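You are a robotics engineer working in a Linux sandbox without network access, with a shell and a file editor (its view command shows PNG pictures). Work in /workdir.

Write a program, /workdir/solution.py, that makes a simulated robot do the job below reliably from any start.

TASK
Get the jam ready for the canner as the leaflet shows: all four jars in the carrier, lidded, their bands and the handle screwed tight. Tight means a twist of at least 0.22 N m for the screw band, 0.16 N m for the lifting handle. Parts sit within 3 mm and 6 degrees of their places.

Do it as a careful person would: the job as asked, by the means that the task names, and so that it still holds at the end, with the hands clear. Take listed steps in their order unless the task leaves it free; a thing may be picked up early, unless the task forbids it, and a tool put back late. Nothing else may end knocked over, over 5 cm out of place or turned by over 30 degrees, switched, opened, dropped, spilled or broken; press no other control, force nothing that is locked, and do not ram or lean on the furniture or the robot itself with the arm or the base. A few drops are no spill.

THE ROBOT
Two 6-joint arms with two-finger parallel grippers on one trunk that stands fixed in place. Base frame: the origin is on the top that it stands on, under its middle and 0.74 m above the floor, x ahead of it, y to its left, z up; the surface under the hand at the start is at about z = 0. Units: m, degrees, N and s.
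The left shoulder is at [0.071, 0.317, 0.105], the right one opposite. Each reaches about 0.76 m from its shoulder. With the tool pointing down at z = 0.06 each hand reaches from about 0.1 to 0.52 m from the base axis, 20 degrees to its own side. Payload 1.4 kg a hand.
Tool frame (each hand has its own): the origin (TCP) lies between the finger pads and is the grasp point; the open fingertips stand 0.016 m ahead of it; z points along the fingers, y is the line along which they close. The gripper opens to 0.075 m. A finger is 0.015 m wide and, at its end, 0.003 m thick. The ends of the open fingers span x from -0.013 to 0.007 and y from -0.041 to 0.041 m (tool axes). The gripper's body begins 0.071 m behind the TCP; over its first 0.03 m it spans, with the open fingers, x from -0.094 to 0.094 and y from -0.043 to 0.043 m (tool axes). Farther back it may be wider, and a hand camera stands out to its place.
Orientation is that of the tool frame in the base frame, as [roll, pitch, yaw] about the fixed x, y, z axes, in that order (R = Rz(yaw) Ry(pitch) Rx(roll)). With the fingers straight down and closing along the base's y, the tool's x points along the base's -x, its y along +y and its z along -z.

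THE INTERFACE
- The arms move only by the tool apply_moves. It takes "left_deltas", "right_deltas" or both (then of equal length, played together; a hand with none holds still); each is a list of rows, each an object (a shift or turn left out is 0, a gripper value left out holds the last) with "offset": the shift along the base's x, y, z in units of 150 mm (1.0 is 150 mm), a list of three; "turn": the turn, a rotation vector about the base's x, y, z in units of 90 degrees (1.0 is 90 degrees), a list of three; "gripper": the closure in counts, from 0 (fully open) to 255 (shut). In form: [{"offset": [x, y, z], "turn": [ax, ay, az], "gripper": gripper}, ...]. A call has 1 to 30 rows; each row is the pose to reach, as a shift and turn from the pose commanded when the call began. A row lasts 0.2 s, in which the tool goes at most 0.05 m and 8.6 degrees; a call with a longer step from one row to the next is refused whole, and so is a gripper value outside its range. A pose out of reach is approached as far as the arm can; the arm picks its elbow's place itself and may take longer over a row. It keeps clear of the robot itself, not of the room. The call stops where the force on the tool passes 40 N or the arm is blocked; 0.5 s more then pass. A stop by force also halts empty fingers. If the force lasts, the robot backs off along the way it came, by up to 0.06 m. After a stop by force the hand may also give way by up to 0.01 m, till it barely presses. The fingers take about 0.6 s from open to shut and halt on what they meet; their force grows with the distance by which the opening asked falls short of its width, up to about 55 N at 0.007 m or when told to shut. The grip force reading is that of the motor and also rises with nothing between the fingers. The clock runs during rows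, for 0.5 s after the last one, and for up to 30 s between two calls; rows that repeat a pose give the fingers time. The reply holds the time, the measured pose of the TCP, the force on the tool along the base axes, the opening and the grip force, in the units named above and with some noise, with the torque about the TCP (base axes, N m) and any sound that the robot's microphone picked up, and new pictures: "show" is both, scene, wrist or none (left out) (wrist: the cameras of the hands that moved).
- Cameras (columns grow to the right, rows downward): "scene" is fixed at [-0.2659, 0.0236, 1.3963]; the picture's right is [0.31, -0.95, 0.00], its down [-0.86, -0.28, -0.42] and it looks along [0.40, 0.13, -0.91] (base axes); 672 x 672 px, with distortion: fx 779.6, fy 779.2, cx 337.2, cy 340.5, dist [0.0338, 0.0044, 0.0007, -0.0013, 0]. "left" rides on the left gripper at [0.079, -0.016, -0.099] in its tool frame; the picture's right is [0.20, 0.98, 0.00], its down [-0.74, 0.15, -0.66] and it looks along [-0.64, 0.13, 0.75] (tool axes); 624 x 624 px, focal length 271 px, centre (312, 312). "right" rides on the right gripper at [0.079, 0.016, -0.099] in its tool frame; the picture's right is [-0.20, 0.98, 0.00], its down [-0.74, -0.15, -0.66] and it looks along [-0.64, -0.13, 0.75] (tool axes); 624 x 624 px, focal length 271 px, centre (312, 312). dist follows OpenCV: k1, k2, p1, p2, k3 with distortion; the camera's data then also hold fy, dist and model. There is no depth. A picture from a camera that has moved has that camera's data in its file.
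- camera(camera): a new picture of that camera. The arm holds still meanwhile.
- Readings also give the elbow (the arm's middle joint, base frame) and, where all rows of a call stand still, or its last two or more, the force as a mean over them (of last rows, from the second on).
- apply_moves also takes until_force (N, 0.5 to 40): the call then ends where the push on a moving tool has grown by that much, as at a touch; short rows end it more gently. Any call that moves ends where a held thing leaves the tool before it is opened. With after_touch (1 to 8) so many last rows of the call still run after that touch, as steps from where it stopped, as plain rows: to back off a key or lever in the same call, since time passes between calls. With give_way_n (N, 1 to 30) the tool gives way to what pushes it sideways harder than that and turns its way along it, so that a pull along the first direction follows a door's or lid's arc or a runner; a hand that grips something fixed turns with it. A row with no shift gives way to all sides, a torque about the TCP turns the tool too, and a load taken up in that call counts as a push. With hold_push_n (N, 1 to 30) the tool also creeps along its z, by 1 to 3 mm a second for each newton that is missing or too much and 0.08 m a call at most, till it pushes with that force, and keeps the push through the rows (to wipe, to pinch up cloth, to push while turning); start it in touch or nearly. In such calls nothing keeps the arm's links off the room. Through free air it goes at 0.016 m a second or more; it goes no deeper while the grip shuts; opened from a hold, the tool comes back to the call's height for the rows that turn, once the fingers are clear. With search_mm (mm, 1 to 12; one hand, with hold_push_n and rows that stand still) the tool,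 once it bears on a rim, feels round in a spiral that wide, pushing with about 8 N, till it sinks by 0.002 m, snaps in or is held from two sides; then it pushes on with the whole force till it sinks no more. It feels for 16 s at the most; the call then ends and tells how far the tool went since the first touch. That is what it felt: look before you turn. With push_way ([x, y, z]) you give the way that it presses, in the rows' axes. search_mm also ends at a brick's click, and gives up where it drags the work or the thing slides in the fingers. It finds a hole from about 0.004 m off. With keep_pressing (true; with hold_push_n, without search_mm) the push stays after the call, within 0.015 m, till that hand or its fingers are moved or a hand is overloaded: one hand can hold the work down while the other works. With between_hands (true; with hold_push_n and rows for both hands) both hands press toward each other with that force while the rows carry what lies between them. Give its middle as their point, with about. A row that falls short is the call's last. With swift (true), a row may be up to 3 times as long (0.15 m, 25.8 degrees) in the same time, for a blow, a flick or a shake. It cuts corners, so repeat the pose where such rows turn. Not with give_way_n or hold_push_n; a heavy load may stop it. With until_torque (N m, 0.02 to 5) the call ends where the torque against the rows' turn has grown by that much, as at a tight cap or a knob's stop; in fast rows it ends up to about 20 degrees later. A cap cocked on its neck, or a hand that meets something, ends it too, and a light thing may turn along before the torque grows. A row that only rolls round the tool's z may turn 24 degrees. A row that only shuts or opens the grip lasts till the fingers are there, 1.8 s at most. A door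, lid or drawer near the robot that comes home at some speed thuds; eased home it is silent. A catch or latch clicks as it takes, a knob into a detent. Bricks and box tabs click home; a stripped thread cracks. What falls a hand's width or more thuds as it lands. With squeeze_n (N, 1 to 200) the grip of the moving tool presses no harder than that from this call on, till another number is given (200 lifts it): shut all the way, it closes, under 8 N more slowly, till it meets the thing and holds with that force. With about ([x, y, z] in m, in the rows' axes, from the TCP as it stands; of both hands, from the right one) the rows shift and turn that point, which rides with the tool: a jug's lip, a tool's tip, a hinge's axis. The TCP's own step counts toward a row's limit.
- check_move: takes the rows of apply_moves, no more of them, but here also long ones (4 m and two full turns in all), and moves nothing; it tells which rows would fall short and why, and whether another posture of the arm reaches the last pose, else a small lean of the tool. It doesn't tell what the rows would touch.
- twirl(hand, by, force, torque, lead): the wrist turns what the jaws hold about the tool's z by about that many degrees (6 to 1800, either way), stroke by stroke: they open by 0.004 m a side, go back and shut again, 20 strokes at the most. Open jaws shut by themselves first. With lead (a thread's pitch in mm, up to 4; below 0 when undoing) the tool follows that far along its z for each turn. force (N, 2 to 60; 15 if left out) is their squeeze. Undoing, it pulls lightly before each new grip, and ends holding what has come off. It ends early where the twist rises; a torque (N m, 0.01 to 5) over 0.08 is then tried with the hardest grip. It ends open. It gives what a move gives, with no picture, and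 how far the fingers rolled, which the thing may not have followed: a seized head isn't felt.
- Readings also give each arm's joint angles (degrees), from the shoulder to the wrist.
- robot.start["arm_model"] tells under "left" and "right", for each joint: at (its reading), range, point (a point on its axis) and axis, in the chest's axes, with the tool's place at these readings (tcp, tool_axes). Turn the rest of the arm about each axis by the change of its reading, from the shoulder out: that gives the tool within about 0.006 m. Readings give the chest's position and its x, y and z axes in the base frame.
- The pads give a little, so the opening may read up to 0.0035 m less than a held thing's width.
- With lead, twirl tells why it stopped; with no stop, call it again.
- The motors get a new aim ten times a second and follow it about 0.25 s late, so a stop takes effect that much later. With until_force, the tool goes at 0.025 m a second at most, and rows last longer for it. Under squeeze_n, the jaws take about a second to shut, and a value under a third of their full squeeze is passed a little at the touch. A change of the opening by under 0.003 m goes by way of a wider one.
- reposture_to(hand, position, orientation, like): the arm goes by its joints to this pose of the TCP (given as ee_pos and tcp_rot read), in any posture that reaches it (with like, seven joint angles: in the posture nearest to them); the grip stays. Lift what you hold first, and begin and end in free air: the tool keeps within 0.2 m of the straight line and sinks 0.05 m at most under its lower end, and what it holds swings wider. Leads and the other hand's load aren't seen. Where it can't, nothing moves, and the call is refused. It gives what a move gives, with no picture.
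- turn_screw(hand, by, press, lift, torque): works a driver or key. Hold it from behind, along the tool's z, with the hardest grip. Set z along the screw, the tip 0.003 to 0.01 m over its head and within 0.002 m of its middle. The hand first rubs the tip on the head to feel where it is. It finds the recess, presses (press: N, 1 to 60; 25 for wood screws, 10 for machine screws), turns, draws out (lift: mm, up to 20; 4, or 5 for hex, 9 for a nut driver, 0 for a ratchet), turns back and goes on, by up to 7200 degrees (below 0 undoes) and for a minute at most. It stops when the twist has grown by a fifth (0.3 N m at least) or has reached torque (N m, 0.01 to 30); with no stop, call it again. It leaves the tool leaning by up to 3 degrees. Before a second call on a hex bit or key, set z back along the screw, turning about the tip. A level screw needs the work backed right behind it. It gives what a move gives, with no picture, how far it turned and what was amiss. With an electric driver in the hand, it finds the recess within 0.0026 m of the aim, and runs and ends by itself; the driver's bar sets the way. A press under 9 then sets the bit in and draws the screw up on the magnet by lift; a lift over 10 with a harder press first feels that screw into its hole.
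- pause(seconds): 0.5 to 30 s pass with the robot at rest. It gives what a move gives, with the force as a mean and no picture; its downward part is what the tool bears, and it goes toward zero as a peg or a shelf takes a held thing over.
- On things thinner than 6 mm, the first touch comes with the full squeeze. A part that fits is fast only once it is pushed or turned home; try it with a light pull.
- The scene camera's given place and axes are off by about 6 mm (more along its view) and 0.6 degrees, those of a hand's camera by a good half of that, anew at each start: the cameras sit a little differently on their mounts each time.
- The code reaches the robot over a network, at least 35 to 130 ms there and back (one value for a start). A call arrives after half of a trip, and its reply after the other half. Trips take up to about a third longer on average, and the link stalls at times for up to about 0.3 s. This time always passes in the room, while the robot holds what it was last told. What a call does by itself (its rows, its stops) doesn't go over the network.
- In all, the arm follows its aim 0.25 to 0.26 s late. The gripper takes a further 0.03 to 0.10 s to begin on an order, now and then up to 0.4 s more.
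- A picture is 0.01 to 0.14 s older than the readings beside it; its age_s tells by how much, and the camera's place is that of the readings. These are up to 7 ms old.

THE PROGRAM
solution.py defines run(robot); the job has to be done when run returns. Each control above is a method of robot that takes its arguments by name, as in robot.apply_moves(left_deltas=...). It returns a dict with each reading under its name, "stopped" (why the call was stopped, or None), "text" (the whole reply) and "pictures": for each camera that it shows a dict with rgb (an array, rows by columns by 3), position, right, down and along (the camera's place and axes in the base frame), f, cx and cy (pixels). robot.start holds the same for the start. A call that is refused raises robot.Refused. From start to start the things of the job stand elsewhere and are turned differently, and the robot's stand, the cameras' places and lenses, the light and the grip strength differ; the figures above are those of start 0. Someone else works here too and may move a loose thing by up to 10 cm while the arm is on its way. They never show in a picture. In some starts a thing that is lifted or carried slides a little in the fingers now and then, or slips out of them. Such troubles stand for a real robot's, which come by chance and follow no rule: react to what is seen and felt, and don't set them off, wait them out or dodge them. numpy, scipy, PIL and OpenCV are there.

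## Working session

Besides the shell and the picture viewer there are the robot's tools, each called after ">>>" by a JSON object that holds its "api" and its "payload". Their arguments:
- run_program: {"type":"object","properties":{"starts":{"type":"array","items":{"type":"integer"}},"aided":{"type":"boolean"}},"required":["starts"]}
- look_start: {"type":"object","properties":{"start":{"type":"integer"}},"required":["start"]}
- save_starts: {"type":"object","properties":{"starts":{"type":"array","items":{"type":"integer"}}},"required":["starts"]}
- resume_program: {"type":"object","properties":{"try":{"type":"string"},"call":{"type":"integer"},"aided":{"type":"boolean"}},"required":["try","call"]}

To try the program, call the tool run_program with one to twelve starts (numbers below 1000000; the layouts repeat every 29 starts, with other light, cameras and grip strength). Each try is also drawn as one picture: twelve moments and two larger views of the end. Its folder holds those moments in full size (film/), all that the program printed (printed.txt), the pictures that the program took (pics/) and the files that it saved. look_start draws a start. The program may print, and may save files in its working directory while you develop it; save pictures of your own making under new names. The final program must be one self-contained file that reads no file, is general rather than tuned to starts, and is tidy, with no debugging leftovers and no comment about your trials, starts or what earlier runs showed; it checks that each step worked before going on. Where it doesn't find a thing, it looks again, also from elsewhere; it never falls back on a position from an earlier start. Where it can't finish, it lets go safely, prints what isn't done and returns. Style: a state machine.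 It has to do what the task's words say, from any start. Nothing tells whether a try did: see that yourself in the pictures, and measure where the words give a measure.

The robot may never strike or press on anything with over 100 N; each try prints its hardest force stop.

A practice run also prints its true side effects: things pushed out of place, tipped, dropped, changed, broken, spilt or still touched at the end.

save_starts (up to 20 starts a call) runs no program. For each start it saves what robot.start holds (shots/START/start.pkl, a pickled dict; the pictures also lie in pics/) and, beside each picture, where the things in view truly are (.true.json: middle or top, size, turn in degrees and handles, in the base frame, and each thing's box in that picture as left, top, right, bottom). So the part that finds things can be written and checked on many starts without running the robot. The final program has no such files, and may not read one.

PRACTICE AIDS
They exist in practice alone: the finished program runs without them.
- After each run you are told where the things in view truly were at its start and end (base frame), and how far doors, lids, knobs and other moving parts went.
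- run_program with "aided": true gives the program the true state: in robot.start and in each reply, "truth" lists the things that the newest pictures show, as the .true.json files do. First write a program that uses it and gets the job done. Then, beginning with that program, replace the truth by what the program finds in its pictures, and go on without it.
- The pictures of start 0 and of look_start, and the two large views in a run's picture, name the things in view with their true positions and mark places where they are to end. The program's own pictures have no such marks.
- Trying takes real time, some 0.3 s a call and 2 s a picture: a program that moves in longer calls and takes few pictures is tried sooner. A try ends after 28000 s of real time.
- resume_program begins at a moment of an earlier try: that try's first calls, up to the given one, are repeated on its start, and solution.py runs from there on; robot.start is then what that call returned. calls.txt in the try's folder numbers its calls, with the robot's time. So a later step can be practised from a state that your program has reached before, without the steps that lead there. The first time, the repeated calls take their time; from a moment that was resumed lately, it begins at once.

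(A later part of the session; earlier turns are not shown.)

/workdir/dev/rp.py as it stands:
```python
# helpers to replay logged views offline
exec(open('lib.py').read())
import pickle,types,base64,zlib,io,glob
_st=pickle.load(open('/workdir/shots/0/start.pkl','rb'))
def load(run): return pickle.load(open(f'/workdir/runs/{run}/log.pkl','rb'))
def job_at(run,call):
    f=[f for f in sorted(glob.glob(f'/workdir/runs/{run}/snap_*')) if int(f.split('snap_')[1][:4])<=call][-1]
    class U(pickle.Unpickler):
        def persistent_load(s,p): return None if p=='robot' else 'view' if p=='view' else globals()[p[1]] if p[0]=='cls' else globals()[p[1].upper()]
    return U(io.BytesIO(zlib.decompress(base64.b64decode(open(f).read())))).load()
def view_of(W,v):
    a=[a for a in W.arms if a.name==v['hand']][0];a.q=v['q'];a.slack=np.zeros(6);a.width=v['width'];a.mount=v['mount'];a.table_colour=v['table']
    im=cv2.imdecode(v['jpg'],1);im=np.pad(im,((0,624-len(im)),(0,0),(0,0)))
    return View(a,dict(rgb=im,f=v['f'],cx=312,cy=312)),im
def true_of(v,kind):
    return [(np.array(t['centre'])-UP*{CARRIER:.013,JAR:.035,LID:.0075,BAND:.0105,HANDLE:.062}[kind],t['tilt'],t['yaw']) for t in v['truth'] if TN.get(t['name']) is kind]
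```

```bash
cd /workdir; cut -c1-260 runs/024_start0/out.txt | sed -n 1,175p
```

```text
[5 15s] start 
[15 55s] seek_carrier 
[31 116s] calibrate 
   l [-0.1 -0.2 -0.2  1.2  0.7  0.3] [ 0.4 -1.   0.6  0.9  0.8 -3.4] sd [0.4 0.2 0.6 0.5 0.1 0.5] [2.9 2.5 1.8 1.  1.2 1.6]
   r [ 0.5  0.1  0.1 -0.6 -1.8  1.7] [ 2.6 -0.1  0.1  2.  -2.7 -1.9] sd [0.4 0.4 0.7 0.7 0.1 0.4] [2.8 2.5 2.3 1.5 1.5 1.8]
   missing 13 n 0 C [399.6 179.2   0. ] leaflet None
[45 175s] survey 
   l [-0.3 -0.2 -0.3  1.4  0.6  0.8] [ 0.1 -0.   1.3  1.2  0.  -3.3] sd [0.3 0.1 0.5 0.4 0.1 0.3] [2.7 2.3 1.6 0.6 0.9 1.5]
   r [ 0.7 -0.   0.7 -1.2 -1.8  1.7] [ 2.2  0.1  0.   2.2 -2.  -0.4] sd [0.3 0.2 0.5 0.4 0.1 0.4] [2.8 2.4 1.8 0.9 1.  1.5]
   missing 0 n 13 C [398.2 180.3   0. ] leaflet (array([576., 296.,   0.]), np.float64(0.0))
[45 175s] choose === jar left lean 15 from [451.4 488.7] r435 roll 0 to 3 [461.2 160.5] r425 roll 0 stroke None cost -1.9
[48 185s] approach seen-true None
[48 185s] choose === jar left lean 15 from [472.7 419.6] r430 roll 0 to 3 [461.1 160.5] r425 roll 0 stroke None cost -1.5
[51 195s] approach seen-true [0.9 0.8 0. ]
     settle [ 0.2  0.6 -1.3] -> [ 0.2  0.6 -1.3] [ 0.1  0.1 -0.2] 0
     settle [0.5 0.4 2.5] -> [0.5 0.4 0.6] [-0.1 -0.2  0.4] 2
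[55 204s] grasp 
[56 206s] lift w 0.0532 grip [0.5 0.1 4.4] tilt [-0.1  0.5] sd [0.6 0.3 1. ] held True abs [1.  0.6 0.7] truetilt 1
[57 211s] carry w 0.0532 grip [0.2 0.1 4.5] tilt [-0.3  1. ] sd [0.6 0.3 1. ] held True REL [ 0.3  1.2 -0.2] dots True car True truetilt 1
     settle [-0.1 -0.3 -0.6] -> [-0.1 -0.3 -0.6] [ 0.1  0.5 -0.3] 0
[60 216s] place off [-1.1 -0.2 -1.5] F [ 2.2 -1.8  7.4] -> release
[62 219s] release 
[63 222s] check share 0.99 measured None true (array([-1.1,  0.3, -0. ]), 0) 
[63 222s] choose === jar left lean 15 from [156.7 495.2] r218 roll 0 to 0 [417.9 243.1] r362 roll 10 stroke None cost -1.6
[67 238s] approach seen-true [0.9 2.3 0. ]
     settle [0.9 0.4 1.2] -> [0.9 0.4 1.2] [ 0.1 -0.1 -0. ] 0
     settle [ 0.2 -0.7  0.1] -> [ 0.2 -0.7  0.1] [ 0.1 -0.1  0.4] 0
[69 242s] grasp 
[70 244s] lift w 0.0534 grip [0.2 0.1 3.3] tilt [-0.2  0.4] sd [0.5 0.2 0.8] held True abs [-0.1  1.   0.8] truetilt 1
[72 254s] carry w 0.0534 grip [-0.   0.2  3.4] tilt [0.1 0.8] sd [0.5 0.2 0.9] held True REL [ 0.   1.  -0.6] dots True car True truetilt 1
     settle [ 0.1 -0.4 -0.5] -> [ 0.1 -0.4 -0.5] [-0.  -0.1 -0.2] 0
[75 259s] place off [-1.1  0.5 -0.9] F [ 0.6 -0.3  7.3] -> release
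[77 262s] release 
[78 265s] check share 0.93 measured None true (array([-0.3, -0.1, -0. ]), 0) 
[78 265s] choose === jar left lean 15 from [329.2 447.4] r307 roll 10 to 2 [378.4 117. ] r367 roll -10 stroke None cost -1.3
[81 276s] approach seen-true [-0.  -0.4  0. ]
     settle [-0.   0.9  1.4] -> [-0.   0.9  1.4] [-0.2 -0.   0.3] 0
     settle [0.4 0.9 0. ] -> [0.4 0.9 0. ] [-0.1 -0.1  0.2] 0
[83 281s] grasp 
[84 283s] lift w 0.0534 grip [0.5 0.  3.7] tilt [-0.1  0.3] sd [0.5 0.2 0.7] held True abs [-1.2 -0.1  1. ] truetilt 1
[86 291s] carry w 0.0534 grip [0.3 0.  3.7] tilt [-0.   0.7] sd [0.5 0.2 0.7] held True REL [0.1 0.2 0.5] dots True car True truetilt 1
     settle [-0.1 -0.6  1.8] -> [-0.1 -0.6  1.8] [ 0.1 -0.1 -0.3] 0
[89 296s] place off [-0.7  0.5 -0.1] F [ 0.9 -0.5  7.8] -> release
[91 300s] release 
[92 302s] check share 0.96 measured None true (array([-0.7,  1.1, -0. ]), 0) 
[92 302s] choose === jar left lean 0 from [168.1 366.9] r127 roll -50 to 1 [335.1 199.7] r293 roll -20 stroke None cost 0.4
[96 315s] approach seen-true [0.3 0.2 0. ]
     settle [0.3 1.  0. ] -> [0.3 1.  0. ] [-0.  -0.1  0. ] 0
     settle [ 0.3  0.8 -0.4] -> [ 0.3  0.8 -0.4] [-0.1 -0.   0. ] 0
[98 320s] grasp 
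[99 322s] lift w 0.0534 grip [-0.3 -0.2  3.1] tilt [0.4 0.2] sd [0.6 0.2 0.7] held True abs [-0.9  0.9  0.1] truetilt 0
[101 328s] carry w 0.0534 grip [-0.  -0.2 -1. ] tilt [0.6 2.3] sd [1.4 0.2 1.1] held True REL [-2.6  0.3  3.9] dots True car True truetilt 0
     settle [-0.   0.2 -3. ] -> [-0.   0.2 -3. ] [ 0.   0.3 -0.2] 0
!! place: the jar doesn't go in
[105 336s] recover -> carry
[106 341s] carry w 0.0534 grip [-6.7 -0.2  5.6] tilt [ 0.6 11.5] sd [1.2 0.2 0.9] held True REL [ 1.1 -1.3 -2.4] dots True car True truetilt 5
     settle [ 0.2 -0.2 -1.7] -> [ 0.2 -0.2 -1.7] [-0.   0.3  0.4] 0
[109 346s] place off [ 0.  -0.4  1.7] F [ 0.9  0.4 10.3] -> release
[111 349s] release 
[112 351s] check share 1.0 measured None true (array([ 1.1,  0.7, -0. ]), 0) 
[112 351s] choose === lid left lean 15 from [194.2 146.2] r204 roll 50 to 1 [335.1 199.9] r293 roll 50 stroke None cost -2.4
[115 364s] approach seen-true [ 1.   0.2 -0.5]
     settle [-0.4  0.7 -1.2] -> [-0.4  0.7 -1.2] [ 0.1 -0.1 -0.7] 0
     settle [-1.1  0.7 -0.4] -> [-1.1  0.7 -0.4] [ 0.1  0.  -0. ] 0
[117 368s] grasp 
[118 370s] lift w 0.0431 grip [-0.7  0.  11.7] tilt [ 0.1 -0.1] sd [0.6 0.2 0.9] held True abs [-0.3  0.2  0.7] truetilt 1
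[119 375s] carry w 0.0431 grip [-0.5 -0.  11.4] tilt [0.1 0. ] sd [0.6 0.2 0.8] held True REL [-0.2 -0.7  0.4] dots True car True truetilt 0
     settle [ 0.4 -0.   0.5] -> [ 0.4 -0.   0.5] [-0.1 -0.1  0.1] 0
[122 380s] place off [-0.5  0.3 -0.2] F [ 1.1 -0.1  7.1] -> release
[124 383s] release 
[125 385s] check share 1.0 measured (array([-0.2,  0.6,  0. ]), 0.6) true (array([0.1, 0.7, 0. ]), 0) 
[125 385s] choose === lid right lean 29 from [ 543.3 -195.8] r494 roll 50 to 2 [378.5 117.2] r525 roll 30 stroke None cost -1.6
[131 408s] approach seen-true [ 0.9 -1.4 -0.5]
     settle [-0.3  1.1  3.6] -> [-0.3  1.1  3.6] [ 0.3 -0.1 -0. ] 0
     settle [-0.5  0.3  4. ] -> [-0.5 -0.1  2.1] [-0.1 -0.4 -0.5] 6
[139 425s] grasp 
[140 427s] lift w 0.0429 grip [ 0.3  0.  13.9] tilt [-0.  -0.2] sd [0.9 0.3 1.1] held True abs [ 0.6 -1.5  1.4] truetilt 1
[142 434s] carry w 0.0429 grip [ 0.5  0.  13.9] tilt [-0.1 -0.5] sd [0.9 0.3 1.1] held True REL [ 0.4 -1.7  1.5] dots True car True truetilt 1
     settle [-1.8 -1.  -1. ] -> [-0.4 -0.2  0.5] [-0.2 -0.9  1.8] 2
[147 442s] place off [-1.5 -1.5  0.1] F [3.1 2.8 2.7] -> release
[149 445s] release 
[150 447s] check share 0.99 measured (array([-1.2, -0.7, -0.5]), 0.9) true (array([-1.7,  0.1,  0. ]), 0) 
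[150 447s] choose === lid left lean 0 from [155.2 221.2] r124 roll 40 to 0 [417.6 243.4] r362 roll 70 stroke None cost -1.6
[157 473s] approach seen-true [ 0.3  0.8 -0.5]
     settle [-0.4  0.3  0.6] -> [-0.4  0.3  0.6] [0.  0.2 0.6] 0
     settle [-0.1 -1.   0.5] -> [-0.1 -1.   0.5] [-0.   0.1  0. ] 0
[159 477s] grasp 
[160 479s] lift w 0.0433 grip [-0.  -0.1 12. ] tilt [-0.1 -0.5] sd [0.6 0.2 0.8] held True abs [0.3 0.8 0.4] truetilt 0
[162 486s] carry w 0.0433 grip [ 0.4 -0.1 11.6] tilt [ 0.  -0.6] sd [0.5 0.2 0.8] held True REL [ 0.6 -0.6 -0.7] dots True car True truetilt 1
     settle [ 0.5  0.4 -0.2] -> [ 0.5  0.4 -0.2] [ 0.2 -0.2 -0.2] 0
[165 490s] place off [-0.2 -0.5 -2. ] F [1.4 1.9 6.6] -> release
[167 493s] release 
[168 495s] check share 1.0 measured (array([-0.3, -0.4,  0.1]), 0.6) true (array([-0.3, -0.1,  0. ]), 0) 
[168 495s] choose === lid right lean 0 from [ 177.6 -283.7] r119 roll -40 to None [280.  -4.] r369 roll 50 stroke None cost 1.4
[174 514s] approach seen-true [-0.3 -0.6 -0.5]
     settle [-0.6  1.3  0.8] -> [-0.6  1.3  0.8] [ 0.1 -0.   0.5] 0
     settle [-0.6  0.8 -0.7] -> [-0.6  0.8 -0.7] [0.  0.3 0.1] 0
[176 518s] grasp 
[177 520s] lift w 0.0431 grip [-1.1  0.  11.8] tilt [ 0.  -0.1] sd [0.7 0.2 0.9] held True abs [-0.9 -0.2  0.1] truetilt 0
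[179 529s] carry w 0.0431 grip [-1.4  0.1 12. ] tilt [ 0.  -0.5] sd [0.6 0.2 0.9] held True abs [ 0.  -1.  -0.7] truetilt 1
     settle [0.2 1.5 2.5] -> [0.2 1.5 2.5] [ 0.6 -0.3  0.2] 0
[182 533s] place off [-0.3  0.5 -0.6] F [-3.5 -2.6  2.1] -> release
[184 536s] release 
[185 538s] check 
[185 538s] choose === lid left lean 15 from [278.5  -4.3] r375 roll 50 to 3 [461.  160.9] r424 roll 50 stroke None cost -2.4
[191 563s] approach seen-true [-0.7  0.1 -0.5]
     settle [0.8 0.5 0.3] -> [0.8 0.5 0.3] [-0.1 -0.1 -0.3] 0
     settle [-0.2 -0.4  0.9] -> [-0.2 -0.4  0.9] [-0.2 -0.   0.2] 0
[193 568s] grasp 
[194 570s] lift w 0.0435 grip [ 0.9 -0.  12.6] tilt [-0.1 -0.1] sd [0.6 0.2 0.8] held True abs [-0.7 -0.1  0.9] truetilt 1
[196 576s] carry w 0.0435 grip [ 1.4 -0.1 12.1] tilt [-0.2  0.2] sd [0.5 0.2 0.8] held True REL [-0.2  0.2 -0.2] dots True car True truetilt 1
     settle [ 0.8  0.8 -2. ] -> [ 0.1  0.7 -1.7] [-0.3  0.4 -0.6] 2
[201 585s] place off [-1.1  0.8 -1.3] F [ 2.8 -1.1  2.4] -> release
[203 587s] release 
[204 589s] check share 1.0 measured (array([-1.4,  0. , -0.5]), 0.4) true (array([-1.1,  0.3,  0. ]), 0) 
[204 589s] choose === band left lean 15 from [ 238.9 -125.7] r462 roll 50 to 2 [378.2 117.6] r367 roll 50 stroke [ 90. -90.] cost -1.5
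[208 604s] approach seen-true [ 0.3  0.  -0.5]
     settle [ 0.2 -0.  -1. ] -> [ 0.2 -0.  -1. ] [-0.   0.1  0.2] 0
     settle [ 1.5 -0.9  4.1] -> [ 0.6 -0.1  1.9] [-0.1  0.1 -1.4] 6
[216 621s] grasp 
[217 623s] lift w 0.0509 grip [ 2.2 -0.1  8.2] tilt [ 0.2 -0.3] sd [0.5 0.2 0.7] held True abs [-2.1 -0.2  1.5] truetilt 1
[219 630s] carry w 0.0509 grip [ 2.3 -0.1  7.9] tilt [ 0.2 -0.2] sd [0.4 0.1 0.7] held True REL [ 1.1  0.3 -1.5] dots True car True truetilt 1
     settle [ 0.6 -0.2  1.5] -> [ 0.6 -0.2  1.5] [-0.4 -0.2  0.2] 0
[222 635s] place off [-0.3  0.7 -2.3] F [-0.7  1.2  3.8] -> engage
[224 638s] engage turned 0 w 0.0505 
[228 650s] screw turned 180 w 0.0505 [0 N20 F17/2 M-0.02 z-4.4] [180 N20 F17/3 M0.08 z-6.3]
[228 650s] tug None
[232 660s] regrip turned 180 w 0.0503 
[236 672s] screw turned 360 w 0.0503 [180 N20 F19/1 M-0.08 z-3.4] [360 N20 F17/2 M0.03 z-6.3]
[236 672s] tug None
[240 681s] regrip turned 360 w 0.0503 
[242 685s] screw turned 410 w 0.0503 [360 N20 F21/1 M-0.03 z-5.2] [410 N20 F19/2 M0.07 z-5.7]
    text 250 ['stops so far: 1', 'stopped in row 1 (left hand): the arm was blocked; the commanded pose is now the measured one']
!! tighten: the left arm was stopped: stopped in row 1 (left hand): the arm was blocked; the commanded pose is now the measured one
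[251 696s] recover -> tug
[251 696s] tug None
[254 702s] regrip turned 480 w 0.0503 [410 N34 F26/8 M0.00 z-11.8] [420 N34 F29/8 M0.11 z-12.8] [430 N36 F30/10 M0.08 z-13.4] [440 N38 F34/9 M0.07 z-13.7] [450 N38 F29/8 M0.11 z-13.7] [460 N40 F30/9 M0.21 z-13.9] [470 N42 F36/11 M0.35 z-14.9]
    text 261 ['taken']
[262 712s] tighten turned 530 w 0.0503 [480 N33 F29/8 M-0.10 z-13.6] [490 N33 F30/10 M0.24 z-13.6] [500 N35 F31/11 M0.27 z-13.8] [510 N36 F33/11 M0.30 z-14.2] [520 N36 F31/10 M0.25 z-14.1] [530 N37 F32/10 M0.33 z-14.5] yaw 59.0 below -137.0 diff 196.0
[264 714s] release 
[265 717s] check share 0.53 measured (array([0.9, 0.1, 0.1]), 0.8) true (array([-0.7,  0.1, -0.5]), 0) yaw 56.0 below -139.0 diff 195.0
[265 717s] choose === band left lean 29 from [526.7 -13.1] r562 roll -20 to 0 [417.8 243.6] r362 roll -50 stroke [ 90. -90.] cost -0.8
[268 728s] approach seen-true [ 0.4  0.3 -0.5]
     settle [0.4 2.9 0.1] -> [-0.9  1.3 -0.6] [-0.1 -0.2 -1.3] 1
     settle [-0.9 -0.1  4.2] -> [-1.   0.9 -0.4] [-0.   0.1  0.4] 1
[272 737s] grasp 
[273 739s] lift w 0.0507 grip [-1.2 -0.1  8.4] tilt [ 0.3 -0.6] sd [0.5 0.2 0.7] held True abs [ 0.1 -1.1  0.4] truetilt 0
[275 746s] carry w 0.0507 grip [-1.  -0.2  8.1] tilt [ 0.5 -0.2] sd [0.4 0.1 0.7] held True REL [ 0.1 -1.  -2.3] dots True car True truetilt 1
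     settle [-0.8  0.3 -1.5] -> [-0.   0.3 -1.6] [ 0.2 -0.2 -0.9] 2
[280 755s] place off [-0.5  0.2 -3. ] F [1.1 0.  5.3] -> engage
[283 763s] engage turned 0 w 0.0503 
[287 775s] screw turned 180 w 0.0503 [0 N20 F11/1 M-0.04 z-4.5] [180 N20 F16/1 M0.04 z-7.8]
[287 775s] tug None
[291 784s] regrip turned 180 w 0.0503 
[295 796s] screw turned 360 w 0.0503 [180 N20 F18/2 M-0.05 z-4.0] [360 N20 F19/2 M0.07 z-6.4]
[295 796s] tug None
[299 806s] regrip turned 360 w 0.0502 
[301 810s] screw turned 410 w 0.0502 [360 N20 F18/1 M-0.07 z-5.9] [410 N20 F19/2 M0.08 z-7.6]
    text 310 ['taken']
[311 823s] tighten turned 480 w 0.0502 [410 N34 F31/7 M0.12 z-14.4] [420 N34 F30/8 M0.14 z-14.8] [430 N36 F33/9 M0.14 z-15.3] [440 N37 F34/9 M0.16 z-15.6] [450 N37 F34/9 M0.16 z-16.0] [460 N37 F33/9 M0.26 z-16.2] [470 N38 F32/8 M0.38 z-16.0] [480 N39 F35/8 M0.
[313 826s] release 
[314 828s] check share 0.53 measured (array([ 0. , -0.7, -0.8]), 0.3) true (array([-0.3, -0.1, -0.5]), 0) yaw -90.0 below -21.0 diff 291.0
[314 828s] choose === band left lean 8 from [174.8 -24.7] r344 roll -50 to 1 [335.  200.4] r292 roll -50 stroke [ 90. -90.] cost -0.7
[318 841s] approach seen-true [-1.   0.  -0.5]
     settle [-1.6 -2.  -0.1] -> [-0.4 -0.3  0. ] [-0.1 -0.   0.3] 1
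     settle [-0.3 -1.6  2.3] -> [-0.4 -0.4  0.6] [-0.  -0.3  1.2] 1
[322 850s] grasp 
[323 852s] lift w 0.0511 grip [ 0.1 -0.2  7. ] tilt [ 0.4 -1.1] sd [0.5 0.2 0.7] held True abs [-2.1  0.2  1.1] truetilt 0
[325 859s] carry w 0.0511 grip [ 0.2 -0.1  6.8] tilt [ 0.6 -1. ] sd [0.4 0.1 0.6] held True REL [ 0.2  0.  -0.1] dots True car True truetilt 1
     settle [-0.4  0.2  0.3] -> [-0.4  0.2  0.3] [0.1 0.3 0.2] 0
[328 864s] place off [-0.2  0.3 -1.4] F [-0.2  0.9  5.9] -> engage
[331 873s] engage turned 0 w 0.0505 
[335 884s] screw turned 180 w 0.0505 [0 N20 F14/2 M-0.08 z-2.7] [180 N20 F18/2 M0.05 z-4.9]
[335 884s] tug None
[339 894s] regrip turned 180 w 0.0505 
```

```bash
cd /workdir/dev; ls -lt | head -30; for r in 025 026 027 028 029 030; do echo "=== $r"; cut -c1-330 ../runs/${r}_start5/out.txt | tail -22; done
```

```text
total 1776
-rwxr-xr-x 1 agent agent     352 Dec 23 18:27 held.sh
-rw-r--r-- 1 agent agent    1682 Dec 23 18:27 p_held.py
-rw-r--r-- 1 agent agent     729 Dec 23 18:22 p_dbg.py
-rw-r--r-- 1 agent agent     651 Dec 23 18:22 p_sag.py
-rw-r--r-- 1 agent agent    1958 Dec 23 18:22 rs.py
-rw-r--r-- 1 agent agent    4717 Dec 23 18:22 rb.py
-rw-r--r-- 1 agent agent    2180 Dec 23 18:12 t22.py
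drwxr-xr-x 2 agent agent    4096 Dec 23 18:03 s_030
-rw-r--r-- 1 agent agent    1769 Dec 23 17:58 t21.py
-rw-r--r-- 1 agent agent    1590 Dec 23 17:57 t20.py
-rw-r--r-- 1 agent agent   89740 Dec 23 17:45 xr.py
-rw-r--r-- 1 agent agent     857 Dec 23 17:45 y.py
-rw-r--r-- 1 agent agent    1218 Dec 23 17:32 t19.py
-rw-r--r-- 1 agent agent    8387 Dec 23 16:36 dbg.py
-rwxr-xr-x 1 agent agent     279 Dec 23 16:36 res.sh
-rw-r--r-- 1 agent agent    5649 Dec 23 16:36 p2.py
-rw-r--r-- 1 agent agent     589 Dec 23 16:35 t18.py
-rw-r--r-- 1 agent agent     774 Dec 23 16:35 t17.py
-rw-r--r-- 1 agent agent    6650 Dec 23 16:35 p1.py
drwxr-xr-x 2 agent agent    4096 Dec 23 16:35 s_024
-rw-r--r-- 1 agent agent     297 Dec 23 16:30 t16.py
-rw-r--r-- 1 agent agent    1282 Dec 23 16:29 t15.py
-rw-r--r-- 1 agent agent    1469 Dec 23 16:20 t14.py
-rw-r--r-- 1 agent agent    3193 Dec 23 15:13 mock2.py
-rw-r--r-- 1 agent agent    1710 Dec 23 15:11 pl1.py
-rw-r--r-- 1 agent agent    3161 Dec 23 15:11 mock.py
-rwxr-xr-x 1 agent agent     466 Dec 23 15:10 build.sh
-rw-r--r-- 1 agent agent      20 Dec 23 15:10 x.py
drwxr-xr-x 2 agent agent    4096 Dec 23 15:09 s_023
=== 025
=== 026
[358 892s] regrip turned 350 w 0.0502 
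    text 359 ['stops so far: 1', 'stopped in row 10 (right hand): the arm was blocked; the commanded pose is now the measured one']
!! tighten: the right arm was stopped: stopped in row 10 (right hand): the arm was blocked; the commanded pose is now the measured one
[360 896s] recover -> tug
[360 896s] tug None
[363 899s] regrip turned 350 w 0.0499 
    text 364 ['stops so far: 2', 'stopped in row 9 (right hand): the arm was blocked; the commanded pose is now the measured one']
!! tighten: the right arm was stopped: stopped in row 9 (right hand): the arm was blocked; the commanded pose is now the measured one
[365 903s] recover -> tug
[365 903s] tug None
[368 906s] regrip turned 350 w 0.0499 
    text 369 ['stops so far: 3', 'stopped in row 10 (right hand): the arm was blocked; the commanded pose is now the measured one']
!! tighten: the right arm was stopped: stopped in row 10 (right hand): the arm was blocked; the commanded pose is now the measured one
[370 910s] recover -> tug
[370 910s] tug None
[373 914s] regrip turned 350 w 0.0499 
    text 374 ['stops so far: 4', 'stopped in row 9 (right hand): the arm was blocked; the commanded pose is now the measured one']
!! tighten: the right arm was stopped: stopped in row 9 (right hand): the arm was blocked; the commanded pose is now the measured one
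[377 921s] recover -> finish
[379 931s] finish 
!! Not done: 2 band(s) not in place, 1 handle(s) not in place
END calls 379 time 931.1 cpu 16.9691608
=== 027
roll 0 N24 S19 F [ 10.1 -10.5  20.6] M -0.06 gap [ 5.   6.6  4.9  6.7 20.6 -5.2] aim [41.2 42.8 72.1 59.7 24.3 -4.1] mm 133 deg 29
roll 0 N24 S21 F [  6.5 -14.6  23.7] M -0.07 gap [ 5.6  8.5  4.6  5.8 22.9 -5.8] aim [41.9 45.2 71.2 59.  26.7 -4.8] mm 146 deg 32
roll 0 N24 S23 F [  8.8 -15.2  23.8] M -0.15 gap [ 6.3  8.5  5.2  6.5 25.1 -6.5] aim [42.6 45.1 72.9 58.8 29.1 -5.5] mm 156 deg 34
roll 0 N24 S25 F [ 12.3 -15.6  25.4] M -0.17 gap [ 6.9  8.9  5.2  6.5 27.3 -7. ] aim [43.3 45.2 73.8 57.9 31.5 -6.1] mm 166 deg 37
    text 373 ['stops so far: 2', 'stopped in row 4 (right hand): the arm was blocked; the commanded pose is now the measured one']
   the right arm was stopped: stopped in row 4 (right hand): the arm was blocked; the commanded pose is now the measured one
    text 375 ['taken']
   carrier (array([0.4, 0. , 0. ]), 0, -88.0) (array([ 0.5, -0. ,  0. ]), 0, -103.0)
roll -30 N20 S14 F [ -1.5 -13.6  15.8] M -0.01 gap [ 3.6  6.   2.7 -5.6 14.4 -5. ] aim [ 41.2  45.7  62.1  54.1   6.2 -33.4] mm 93 deg 16
roll -30 N26 S21 F [  1.7 -15.3  22.7] M -0.08 gap [ 4.7  6.9  2.9 -9.8 21.8 -5.9] aim [ 42.5  45.   65.4  47.1  13.9 -34.4] mm 120 deg 24
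roll -30 N26 S24 F [ -3.5 -21.   25.1] M -0.11 gap [  5.5   8.2   2.8 -12.1  24.8  -6.7] aim [ 43.4  47.3  63.7  45.7  17.  -35.4] mm 138 deg 27
roll -30 N26 S27 F [  2.1 -20.4  22.3] M -0.14 gap [  6.3   6.8   2.5 -13.5  27.8  -7.7] aim [ 44.3  44.8  65.1  42.9  20.1 -36.4] mm 146 deg 31
    text 384 ['taken']
   carrier (array([0.4, 0. , 0. ]), 0, -88.0) (array([ 0.5, -0. ,  0. ]), 1, -103.0)
roll -55 N20 S14 F [ -7.7 -13.5  16.1] M 0.02 gap [  1.8   6.2   1.  -13.9  10.4  -4.8] aim [ 39.9  50.8  51.3  56.   -4.5 -59.3] mm 85 deg 14
roll -55 N26 S21 F [ -4.3 -13.6  23. ] M -0.08 gap [  3.1   6.3   2.  -22.   15.   -5.7] aim [ 41.3  49.7  54.5  45.9   0.3 -60.3] mm 114 deg 22
roll -55 N26 S24 F [-12.9 -22.3  23.6] M -0.10 gap [  3.6   7.8   1.5 -27.   17.   -6.6] aim [ 41.9  52.   52.7  41.6   2.4 -61.3] mm 136 deg 26
    text 391 ['stops so far: 3', 'stopped in row 4 (right hand): the arm was blocked; the commanded pose is now the measured one']
   the right arm was stopped: stopped in row 4 (right hand): the arm was blocked; the commanded pose is now the measured one
    text 393 ['taken']
   carrier (array([0.4, 0. , 0. ]), 0, -88.0) (array([ 0.5, -0. ,  0. ]), 0, -103.0)
END calls 393 time 936.1 cpu 1.383110467
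=== 028
start F [ 1.3 -0.3 -0.1] M [ 0. -2. -1.] gap [-0.1  0.   0.2 -0.2  0.  -0.1] q [33.6 37.9 61.  59.3 13.4 31.1] mm 1 deg 0 tcp [457.3 -16.1  96.8]
roll 30 N6 S4 F [ 0.7 -0.9  4.9] M [ -9. -41.  -9.] gap [ 0.5  2.6  0.9  5.6  4.1 -0.6] q [33.9 38.9 59.6 60.9 14.  31. ] mm 42 deg 10 tcp [453.5 -13.8  95. ]
roll 30 N10 S7 F [5.5 0.4 7.8] M [-20. -49.  -7.] gap [ 1.3  2.4  2.3  8.3  5.3 -1.6] q [34.  38.  61.3 59.8 14.2 31.1] mm 62 deg 15 tcp [451.7 -13.6  94.6]
roll 30 N14 S10 F [ 3.7 -3.3 11.3] M [-16. -85. -15.] gap [ 2.   5.3  3.4 11.9  7.7 -2.4] q [34.1 38.9 60.1 60.8 14.3 31. ] mm 96 deg 23 tcp [450.9 -12.2  92.7]
roll 30 N16 S11 F [ 8.7 -0.7 13. ] M [-28. -59. -10.] gap [ 2.4  4.5  4.3 13.   9.  -2.9] q [34.2 38.  61.6 59.7 14.4 31. ] mm 103 deg 25 tcp [449.6 -12.3  92.8]
roll 30 N18 S13 F [ 5.8 -3.8 16.9] M [-20. -82. -11.] gap [ 2.7  7.   3.9 14.1 10.2 -3.3] q [34.2 38.6 61.1 60.2 14.5 31. ] mm 116 deg 28 tcp [448.6 -12.   90. ]
roll 30 N20 S14 F [10.  -3.9 22.6] M [-27. -67.  -8.] gap [ 3.1  7.7  6.2 15.5 11.4 -3.8] q [34.3 38.5 61.5 60.  14.6 30.9] mm 136 deg 33 tcp [447.6 -11.4  88.6]
roll 30 N22 S15 F [11.5 -3.4 24.2] M [-34. -64. -11.] gap [ 3.4  8.4  6.9 17.  12.6 -4.3] q [34.4 38.5 61.7 59.9 14.7 31. ] mm 148 deg 36 tcp [446.8 -10.9  88.2]
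roll 30 N24 S17 F [12.4 -5.6 25.4] M [-28. -57.  -4.] gap [ 3.8  8.8  7.1 18.9 13.8 -4.7] q [34.4 38.8 62.2 59.6 14.9 30.9] mm 157 deg 39 tcp [445.6 -10.4  83.6]
roll 30 N26 S18 F [15.5 -3.5 24.9] M [-26. -57.  -9.] gap [ 4.1  8.2  7.5 20.4 15.1 -5.1] q [34.5 37.5 63.3 58.7 15.  30.9] mm 163 deg 41 tcp [444.8  -9.9  88.5]
start F [-0.8 -0.6 -0.6] M [0. 0. 2.] gap [ 0.  -0.  -0.1 -0.  -0.   0.5] q [34.5 36.9 64.1 55.8  8.1 16.4] mm 1 deg 1 tcp [454.4 -15.7  90.2]
roll 15 N10 S8 F [ 6.9 -2.5 10.8] M [-33. -27.  -1.] gap [ 2.1  3.5  1.9  5.7  7.7 -3. ] q [35.  37.  64.6 55.6  8.6 15.8] mm 66 deg 14 tcp [449.7 -11.4  87.5]
roll 15 N18 S14 F [ 7.4 -7.1 16.8] M [-36. -45. -11.] gap [ 3.5  6.2  3.7 10.3 14.4 -3.6] q [35.2 37.  65.  55.6  9.1 15.7] mm 113 deg 26 tcp [447.   -9.6  85.4]
roll 15 N22 S18 F [ 9.6 -8.7 22. ] M [-36. -58. -18.] gap [ 4.5  7.5  6.2 12.4 17.7 -4.6] q [35.3 37.2 65.4 55.6  9.4 15.7] mm 143 deg 33 tcp [444.2  -9.3  82.2]
roll 15 N24 S19 F [11.9 -9.1 25.2] M [-44. -58. -20.] gap [ 4.9  8.3  6.6 13.7 19.4 -5. ] q [35.4 36.9 66.1 55.   9.4 15.5] mm 155 deg 36 tcp [443.4  -8.4  81. ]
roll 15 N26 S21 F [ 13.7 -10.7  27.3] M [-49. -55. -19.] gap [ 5.4  9.1  7.  15.  20.9 -5.5] q [35.4 37.1 66.8 54.4  9.7 15.5] mm 166 deg 39 tcp [442.5  -7.9  76.6]
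END calls 380 time 923.7 cpu 0.706279692
=== 029
start F [ 1.3 -0.3 -0.1] M [ 0. -2. -1.] gap [-0.1  0.   0.2 -0.2  0.  -0.1] q [33.6 37.9 61.  59.3 13.4 31.1] mm 1 deg 0
(20, 14, 14, 0) F [ 8.8 -4.5 18.1] M [ -18. -107.  -12.] gap [ 3.1  6.6  5.2 16.5 12.6 -3.8] q [34.2 39.7 59.3 62.  14.8 31. ] mm 129 deg 32
start F [-0.2 -0.1  0.9] M [ 1. -1.  2.] gap [-0.1 -0.1  0.2 -0.2 -0.   0. ] q [33.5 37.8 61.6 59.1 13.5 31.2] mm 1 deg 0
(14, 10, 5, 8) F [ 8.2 -2.8 13.2] M [-12. -48.  -6.] gap [ 2.3  4.9  3.6 11.5  8.7 -3. ] q [34.1 39.3 59.7 61.5 14.3 30.9] mm 96 deg 23
(20, 14, 2, 8) F [12.6 -2.5 17. ] M [-18. -44. -10.] gap [ 3.1  5.8  5.1 16.  11.5 -3.7] q [34.3 38.  62.5 59.6 14.6 30.9] mm 125 deg 30
    text 369 ['stops so far: 1', 'stopped in row 10 (right hand): the arm was blocked; the commanded pose is now the measured one']
   (24, 17, 2, 8) the right arm was stopped: stopped in row 10 (right hand): the arm was blocked; the commanded pose is now the measured one
after F [1.  0.8 2.8] M [5. 1. 1.] gap [ 0.1  0.2 -0.1  0.2  0.2 -0. ] q [33.7 37.9 61.5 59.3 14.  31. ] mm 2 deg 0
start F [1.1 0.6 0.6] M [-2. -4.  1.] gap [-0.  -0.1  0.3 -0.3 -0.2 -0. ] q [33.4 38.1 61.1 59.6 13.5 31.1] mm 1 deg 0
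(22, 0, 6, 6) F [-2.5 -1.3 19.8] M [ 15. -26.  -3.] gap [-0.1  6.9  4.8  4.9 -1.5  0.1] q [33.6 39.8 59.4 61.5 13.3 31.1] mm 90 deg 17
start F [-2.1 -0.3  0.4] M [-6. -2.  0.] gap [-0.1 -0.1  0.2 -0.3 -0.   0. ] q [33.5 37.8 61.5 59.1 13.6 31.1] mm 1 deg 0
(18, 13, 5, 6) F [ 7.6 -4.9 15. ] M [-18. -88.  -9.] gap [ 3.2  6.1  4.8 15.  11.2 -4. ] q [34.2 39.5 59.6 61.7 14.6 30.9] mm 121 deg 30
start F [1.4 0.8 1.7] M [-6. -1.  4.] gap [-0.1  0.1 -0.  -0.  -0.1  0. ] q [33.6 37.7 61.7 58.9 13.3 31. ] mm 2 deg 0
(12, 9, 3, 0) F [ 4.3 -3.4  8.9] M [-11. -68.  -8.] gap [ 2.1  4.2  3.2 10.2  8.5 -2.7] q [34.  39.3 59.5 61.5 14.3 30.9] mm 86 deg 21
(19, 15, 3, 0) F [11.5 -2.4 15.4] M [-31. -57.  -4.] gap [ 3.4  5.2  5.4 16.2 12.5 -4. ] q [34.2 38.4 61.7 60.3 14.6 30.9] mm 127 deg 31
    text 386 ['stops so far: 2', 'stopped in row 3 (right hand): the arm was blocked; the commanded pose is now the measured one']
   (26, 21, 3, 0) the right arm was stopped: stopped in row 3 (right hand): the arm was blocked; the commanded pose is now the measured one
after F [-0.6 -0.9  0. ] M [ 0.  4. -1.] gap [ 0.1  0.2 -0.1  0.5  0.3 -0. ] q [33.8 37.9 61.4 59.4 13.8 31. ] mm 3 deg 1
END calls 387 time 938.0 cpu 0.637917885
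=== 030
load 400 F [ 11.  -14.9  21.4] Mz -0.09 gap [ 6.1  7.9  4.5  8.2 22.7 -6.6] mm 149 deg 33
turn 410 F [  5.8 -18.9  24.5] Mz 0.02 gap [ 6.9  8.7  4.2  2.5 20.7 -8.7] mm 148 deg 28
turn 420 F [  1.6 -19.7  26.8] Mz 0.01 gap [ 6.7  8.9  3.9 -3.6 20.1 -8.8] mm 142 deg 25
turn 430 F [ -2.1 -21.4  26.6] Mz 0.03 gap [ 6.2  9.1  3.1 -9.2 19.2 -8.8] mm 135 deg 22
turn 440 F [ -3.7 -19.9  27.2] Mz 0.02 gap [  5.5   9.1   2.4 -14.9  17.4  -8.6] mm 130 deg 20
turn 450 F [ -8.7 -20.   26.7] Mz 0.03 gap [  4.6   8.7   2.2 -20.3  15.1  -8.5] mm 127 deg 20
start 0 18
load 450 F [  8.  -12.9  20.9] Mz -0.11 gap [ 5.   7.7  4.7  7.4 19.4 -4.6] mm 135 deg 29
turn 460 F [  4.6 -16.6  24.8] Mz 0.14 gap [ 6.   8.3  5.2  2.3 17.2 -7.8] mm 137 deg 25
turn 470 F [  2.6 -17.7  25.1] Mz 0.24 gap [ 5.7  8.8  4.1 -2.2 16.8 -8.6] mm 130 deg 22
turn 480 F [ -2.3 -18.   26.3] Mz 0.24 gap [ 5.2  9.2  3.2 -6.9 16.1 -8.9] mm 124 deg 19
turn 490 F [ -4.2 -19.3  26.4] Mz 0.26 gap [  4.6   9.4   2.4 -11.4  14.8  -8.9] mm 119 deg 17
turn 500 F [ -7.3 -18.   26.4] Mz 0.28 gap [  3.9   9.2   2.  -16.   12.9  -8.7] mm 115 deg 16
start 10 21
load 500 F [ 12.2 -11.   24. ] Mz -0.19 gap [ 5.9  8.4  5.5 13.1 22.9 -5.7] mm 158 deg 37
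turn 510 F [ 10.7 -15.3  24.2] Mz 0.19 gap [ 7.1  7.6  5.5  6.5 20.2 -9.7] mm 151 deg 31
turn 520 F [  5.9 -18.9  24.9] Mz 0.27 gap [ 7.   8.7  4.4  1.5 20.1 -9.5] mm 146 deg 28
turn 530 F [  1.5 -22.1  27.4] Mz 0.19 gap [ 6.6  9.6  3.3 -3.8 19.6 -9.7] mm 141 deg 24
turn 540 F [ -1.2 -22.6  26.7] Mz 0.18 gap [  6.    9.2   3.3 -10.   18.6  -9.4] mm 133 deg 21
turn 550 F [ -5.5 -21.7  26.4] Mz 0.21 gap [  5.3   9.2   2.3 -15.3  16.9  -9.3] mm 128 deg 20
turn 560 F [ -7.4 -21.7  27.4] Mz 0.18 gap [  4.5   9.4   1.1 -19.7  14.3  -9.6] mm 126 deg 19
END calls 404 time 960.2 cpu 1.100029079cut: ../runs/025_start5/out.txt: No such file or directory
```

```bash
cd /workdir/dev; cat y.py; cat p_dbg.py; cat rb.py; cat ed.py; cat pl1.py; head -c 2500 ../runs/030_start5/out.txt
```

```text
def STOP(s,name): return True
def HOOK(job):
    e=job.errand;a=e.arm;K=BAND;b=bearing(job.planner.target(e)-a.base)
    def show(t):
        P,R=forward(a.base,a.aim);p,r=forward(a.base,a.q)
        dp(t,'%.0f'%deg(e.turned),'F',a.force,'Mz %.2f'%a.moment[2],'gap',deg(a.aim-a.q),'mm %.0f deg %.0f'%(norm(P-p)*1e3,deg(norm(rotvec(R@r.T)))))
    _G['state']='x'
    for roll,S in ((0,21),(10,21),(0,21),(0,18),(10,21)):
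        a.open(opening(K));job.world.hold(K,UP*K.pad,e.lean)
        job.turn(e.place_heading-b-rad(roll));job.shut_on(a,K,200);dp('start',roll,S)
        try:
            job.turn(0,28,S);show('load')
            for k in range(5+roll//10): job.turn(STEP,28,S,pace=rad(3.5));show('turn')
            job.turn(0)
        except Trouble as t:
            dp('  ',t);e.place_heading+=wrap(heading_and_lean(a.pose()[1])[0]-e.place_heading)
import os
if os.environ.get('P'): exec(open(os.environ['P']).read())
LO,HI=map(int,os.environ['RANGE'].split(','));_c=[0];_rd=Arm.read
_fit=World.fit
def fit(s,view,marks,index,pose,play=None):
    import inspect;fr=inspect.currentframe();call=None;names=[]
    while fr:
        names.append(fr.f_code.co_name)
        if fr.f_code.co_name=='replay': call=fr.f_locals['call'];st=fr.f_locals['s']
        fr=fr.f_back
    a=view.arm;b=s.belief.x.copy();p0=a.pose()[0];ok=_fit(s,view,marks,index,pose,play)
    if LO<=call<=HI: print(call,st,a.name[0],names[1:3],len(marks.points),round(marks.noise,1),ok,'step2 %.1f'%NIS[-1],'hand',(a.pose()[0]-p0)*1e3,'thing',b[index]*1e3,(s.belief.x-b)[index]*1e3)
    return ok
World.fit=fit
# replay benchmark: all views of logged runs through the present perception.  rb.py tag run,run,... [patch.py]
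import os;os.environ['OMP_NUM_THREADS']=os.environ['OPENBLAS_NUM_THREADS']='1'
exec(open('rp.py').read())
import sys,multiprocessing as mp
cv2.setNumThreads(1)
if len(sys.argv)>3: exec(open(sys.argv[3]).read())
def near(v,kind,p,lim=.06):
    T=true_of(v,kind);t=min(T,key=lambda t:norm(t[0]-p),default=None);return t if t and span(t[0]-p)<lim else None
def replay(run):
    L,V=load(run);st=dict(_st);st.update(L[0][2]);W=World(types.SimpleNamespace(start=st));R=[];vs={v['call']:v for v in V};prev=None;thing=None;car=None;lastq={}
    for call,(n,k,o) in enumerate(L,1):
        hand=k.get('hand') or next((x.split('_')[0] for x in k if x.endswith('_deltas')),None)
        if not hand: continue
        a=[a for a in W.arms if a.name==hand][0];v=vs.get(call)
        if v and v['job'][2] and not W.held:
            kind=globals()[v['job'][2].upper()];p=a.pose()[0];c=[t for t in W.parts(kind) if span(W.foot(t)-p)<.04]
            W.take(a,c[0] if c else Thing(kind,W.belief.add(p[:2],[.002]*2),level=kind.home*(p[2]>kind.home+.005 and kind is not HANDLE)))
        a.read(o)
        if not v: continue
        if not v['job'][2]: W.held=None
        s=v['state'];a.mount=v['mount'];kind=v['job'][0] and globals()[v['job'][0].upper()];seat=v['job'][1]
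        first=prev!=s;prev=s
        if s in('seek_carrier','calibrate','survey','carry') or s=='approach' and first or s in('check','recover') and not first: TRAVEL(W,a,lastq.get(hand)) 
        lastq[hand]=a.q
        if s=='approach':
            thing=min(W.parts(kind),key=lambda t:span(W.foot(t)-a.pose()[0]),default=None)
            if thing: W.belief.loosen(thing.index,[.003,.003])
        im=cv2.imdecode(v['jpg'],1);view=View(a,dict(rgb=np.pad(im,((0,624-len(im)),(0,0),(0,0))),f=v['f'],cx=312,cy=312))
        W.find_carrier(view)
        if W.carrier_seen_in and not W.held and s not in('seek_carrier','calibrate'): W.map_table(view)
        car=near(v,CARRIER,W.centre()) or car
        r=dict(run=run,call=call,state=s,kind=kind and kind.name,hand=hand,r=span(a.pose()[0]-a.base),lean=deg(heading_and_lean(a.pose()[1])[1]),dots=0,car=W.carrier_seen_in is view,first=first)
        if seat is not None and car:
            S=min((at(car[0],0)+polar(0 if kind is HANDLE else .066,rad(car[2]+45+90*k)) for k in range(4)),key=lambda x:span(x-a.pose()[0]))
            seat=min(range(1 if kind is HANDLE else 4),key=lambda n:span(W.seat(kind,n)-a.pose()[0]))
        if s=='approach':
            t=near(v,kind,a.pose()[0]*[1,1,0],.04);r.update(there=t is not None,seen=bool(thing and thing.seen_in is view))
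            if t and thing: r['abs']=(W.foot(thing)-t[0])*1e3
        elif W.held:
            r['found']=W.find_held(view);p,Rr=W.carried(*a.pose());t=near(v,W.held,p);r['grip']=W.belief.x[W.grip].copy();r['tilt']=deg(np.arccos(Rr[2,2]))
            if t:
                r['truetilt']=t[1];r['abs']=(p-t[0])*1e3
                if s=='carry' and seat is not None: r['rel']=((p+Rr[:,2]*W.held.height/2-UP*W.held.height/2-W.seat(kind,seat))-(t[0]-S))*1e3;r['radial']=Rr[:,0]*0+polar(1,heading_and_lean(a.pose()[1])[0])
        elif s=='check' and seat is not None:
            if first: sn=seat;St=S
            foot=at(W.seat(kind,sn),kind.home);r.update(CHECK(view,kind,foot));t=near(v,kind,foot,.02)
            r['true']=t and ((t[0]-at(St,kind.home))*1e3,t[1])
        if s in('survey','approach','check'):
            r['ghosts']=[(t.kind.name,(W.foot(t)[:2]*1e3).round()) for t in W.loose if t.seen_in is view and not near(v,t.kind,W.foot(t),.02)];r['n']=len(W.loose)
        R.append(r)
    R[-1]['errors']=[(W.belief.x[a.errors],np.sqrt(np.diag(W.belief.cov)[a.errors])) for a in W.arms];R[-1]['nis']=NIS[:];NIS.clear()
    return R
NIS=[];_up=Belief.update
def _upd(s,index,residual,gate=np.inf,play=0.):
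    x0,c0=s.x[index].copy(),s.cov[np.ix_(index,index)].copy();ok=_up(s,index,residual,gate,play)
    if gate==5:
        d=s.x[index]-x0;NIS.append(d@np.linalg.pinv(c0,rcond=1e-14,hermitian=True)@d if ok else 25)
    return ok
Belief.update=_upd
if 'TRAVEL' not in globals():
    def TRAVEL(W,a,q): W.belief.loosen(a.errors[6:9],[.0004]*3)
if 'CHECK' not in globals():
    def CHECK(view,kind,foot): return dict(shows=view.shows(kind,foot),crooked=view.crooked(kind,foot),measure=view.measure(kind,foot))
if __name__=='__main__':
    runs=[r if '_' in r else '024_start'+r for r in sys.argv[2].split(',')] if sys.argv[2]!='all' else [f'024_start{k}' for k in range(12)]
    R=sum(mp.Pool(2).map(replay,runs,1),[]);pickle.dump(R,open(f'/tmp/rb_{sys.argv[1]}.pkl','wb'))
    os.system(f'python rs.py {sys.argv[1]}')
def sub(f,a,b):
    f='/workdir/dev/'+(f if '.' in f else {'a':'s/a_geom.py','k':'s/a2_kinds.py','b':'s/b_arm.py','c':'s/c_view.py','d':'s/d_world.py','e':'s/e_plan.py','f':'s/f_job.py'}[f])
    s=open(f).read();assert s.count(a)==1,(f,s.count(a),a);open(f,'w').write(s.replace(a,b))
# planner check on all layouts (truth as map)
exec(open('lib.py').read())
import ds,pickle,sys,time,types,glob
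from lay import layout
st=ds.load(0)[0];extra={s%29:ds.load(s)[2] for s in ds.STARTS}
def world_of(k):
    T=extra.get(k) or layout(k);W=World(types.SimpleNamespace(start=st));W.bare[:]=(abs(GRID[...,1])<.7)&(GRID[...,0]<.75)
    for t in T:
        kd=TN.get(t['name']);c=np.array(t['centre'])
        if kd is CARRIER: W.belief.x[W.carrier]=[*c[:2],rad(t['yaw'])]
        elif kd: W.loose.append(Thing(kd,W.belief.add(c[:2],[0,0]),clearest=1))
        elif t['name']=='leaflet':
            a=rad(t['yaw']+90);W.leaflet=(at(c,0)-polar(.093,a),a);W.bare&=((GRID-W.leaflet[0])@about(2,a))[...,0]<0
        else: W.bare&=span(GRID-c)>.05
    return W
if __name__=='__main__':
  for k in map(int,sys.argv[1].split(',')) if len(sys.argv)>1 else range(29):
    W=world_of(k);P=Planner(W);out='';t0=time.time();n0=len(W.loose)
    for kind in PARTS:
        while W.empty_seats(kind) and len(out)<400:
            if not W.parts(kind): out+=' (unknown)';W.seated[kind].add(W.empty_seats(kind)[0]);continue
            e=P.errand(kind)
            if e is None: out+=f' FAIL {kind.name} {[W.foot(t)[:2] for t in W.parts(kind)]}';W.seated[kind]=set(range(4 if kind is not HANDLE else 1));W.loose=[t for t in W.loose if t.kind is not kind];break
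            out+=f" {kind.name[0] if e.seat is not None else '>'}{e.arm.name[0].upper()}{deg(e.lean):.0f}"+(f'/{deg(e.stroke[0]-e.stroke[1]):.0f}' if e.stroke else '')
            if e.seat is None: W.belief.x[e.thing.index]=e.spot[:2]
            else: W.loose.remove(e.thing);W.seated[kind].add(e.seat)
    print(k,n0,out,'%.0fs'%(time.time()-t0),flush=True)
start 0 21
load 350 F [ 10.1 -11.5  24.6] Mz -0.15 gap [ 5.7  8.4  5.1  7.4 23.6 -5.8] mm 150 deg 33
turn 360 F [  7.5 -18.8  24.6] Mz 0.02 gap [ 6.8  8.7  4.4  2.  21.2 -8.6] mm 148 deg 29
turn 370 F [  3.8 -19.1  26.6] Mz 0.03 gap [ 6.5  8.9  4.3 -4.4 20.6 -8.5] mm 142 deg 25
turn 380 F [ -0.9 -20.6  26.4] Mz 0.01 gap [  6.    9.    3.5 -10.   19.5  -8.7] mm 135 deg 22
turn 390 F [ -4.1 -20.7  27.9] Mz 0.02 gap [  5.4   9.1   2.3 -15.   17.6  -8.9] mm 130 deg 20
turn 400 F [ -6.9 -20.3  27.1] Mz -0.02 gap [  4.6   8.8   2.2 -20.6  15.   -8.6] mm 127 deg 20
start 10 21
    text 372 ['stops so far: 1', 'stopped in row 10 (right hand): the arm was blocked; the commanded pose is now the measured one']
   the right arm was stopped: stopped in row 10 (right hand): the arm was blocked; the commanded pose is now the measured one
start 0 21
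load 400 F [ 11.  -14.9  21.4] Mz -0.09 gap [ 6.1  7.9  4.5  8.2 22.7 -6.6] mm 149 deg 33
turn 410 F [  5.8 -18.9  24.5] Mz 0.02 gap [ 6.9  8.7  4.2  2.5 20.7 -8.7] mm 148 deg 28
turn 420 F [  1.6 -19.7  26.8] Mz 0.01 gap [ 6.7  8.9  3.9 -3.6 20.1 -8.8] mm 142 deg 25
turn 430 F [ -2.1 -21.4  26.6] Mz 0.03 gap [ 6.2  9.1  3.1 -9.2 19.2 -8.8] mm 135 deg 22
turn 440 F [ -3.7 -19.9  27.2] Mz 0.02 gap [  5.5   9.1   2.4 -14.9  17.4  -8.6] mm 130 deg 20
turn 450 F [ -8.7 -20.   26.7] Mz 0.03 gap [  4.6   8.7   2.2 -20.3  15.1  -8.5] mm 127 deg 20
start 0 18
load 450 F [  8.  -12.9  20.9] Mz -0.11 gap [ 5.   7.7  4.7  7.4 19.4 -4.6] mm 135 deg 29
turn 460 F [  4.6 -16.6  24.8] Mz 0.14 gap [ 6.   8.3  5.2  2.3 17.2 -7.8] mm 137 deg 25
turn 470 F [  2.6 -17.7  25.1] Mz 0.24 gap [ 5.7  8.8  4.1 -2.2 16.8 -8.6] mm 130 deg 22
turn 480 F [ -2.3 -18.   26.3] Mz 0.24 gap [ 5.2  9.2  3.2 -6.9 16.1 -8.9] mm 124 deg 19
turn 490 F [ -4.2 -19.3  26.4] Mz 0.26 gap [  4.6   9.4   2.4 -11.4  14.8  -8.9] mm 119 deg 17
turn 500 F [ -7.3 -18.   26.4] Mz 0.28 gap [  3.9   9.2   2.  -16.   12.9  -8.7] mm 115 deg 16
start 10 21
load 500 F [ 12.2 -11.   24. ] Mz -0.19 gap [ 5.9  8.4  5.5 13.1 22.9 -5.7] mm 158 deg 37
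turn 510 F [ 10.7 -15.3  24.2] Mz 0.19 gap [ 7.1  7.6  5.5  6.5 20.2 -9.7] mm 151 deg 31
turn 520 F [  5.9 -18.9  24.9] Mz 0.27 gap [ 7.   8.7  4.4  1.5 20.1 -9.5] mm 146 deg 28
turn 530 F [  1.5 -22.1  27.4] Mz 0.19 gap [ 6.6  9.6  3.3 -3.8 19.6 -9.7] mm 141 deg 24
turn 540 F [ -1.2 -22.6  26.7] Mz 0.18 gap [  6.    9.2   3.3 -10.   18.6  -9.4] mm 133 deg 21
turn 550 F [ -5.5 -21.7  26.4] Mz 0.21 gap [  5.3   9.2   2.3 -15.3  16.9  -9.3] mm 1
```

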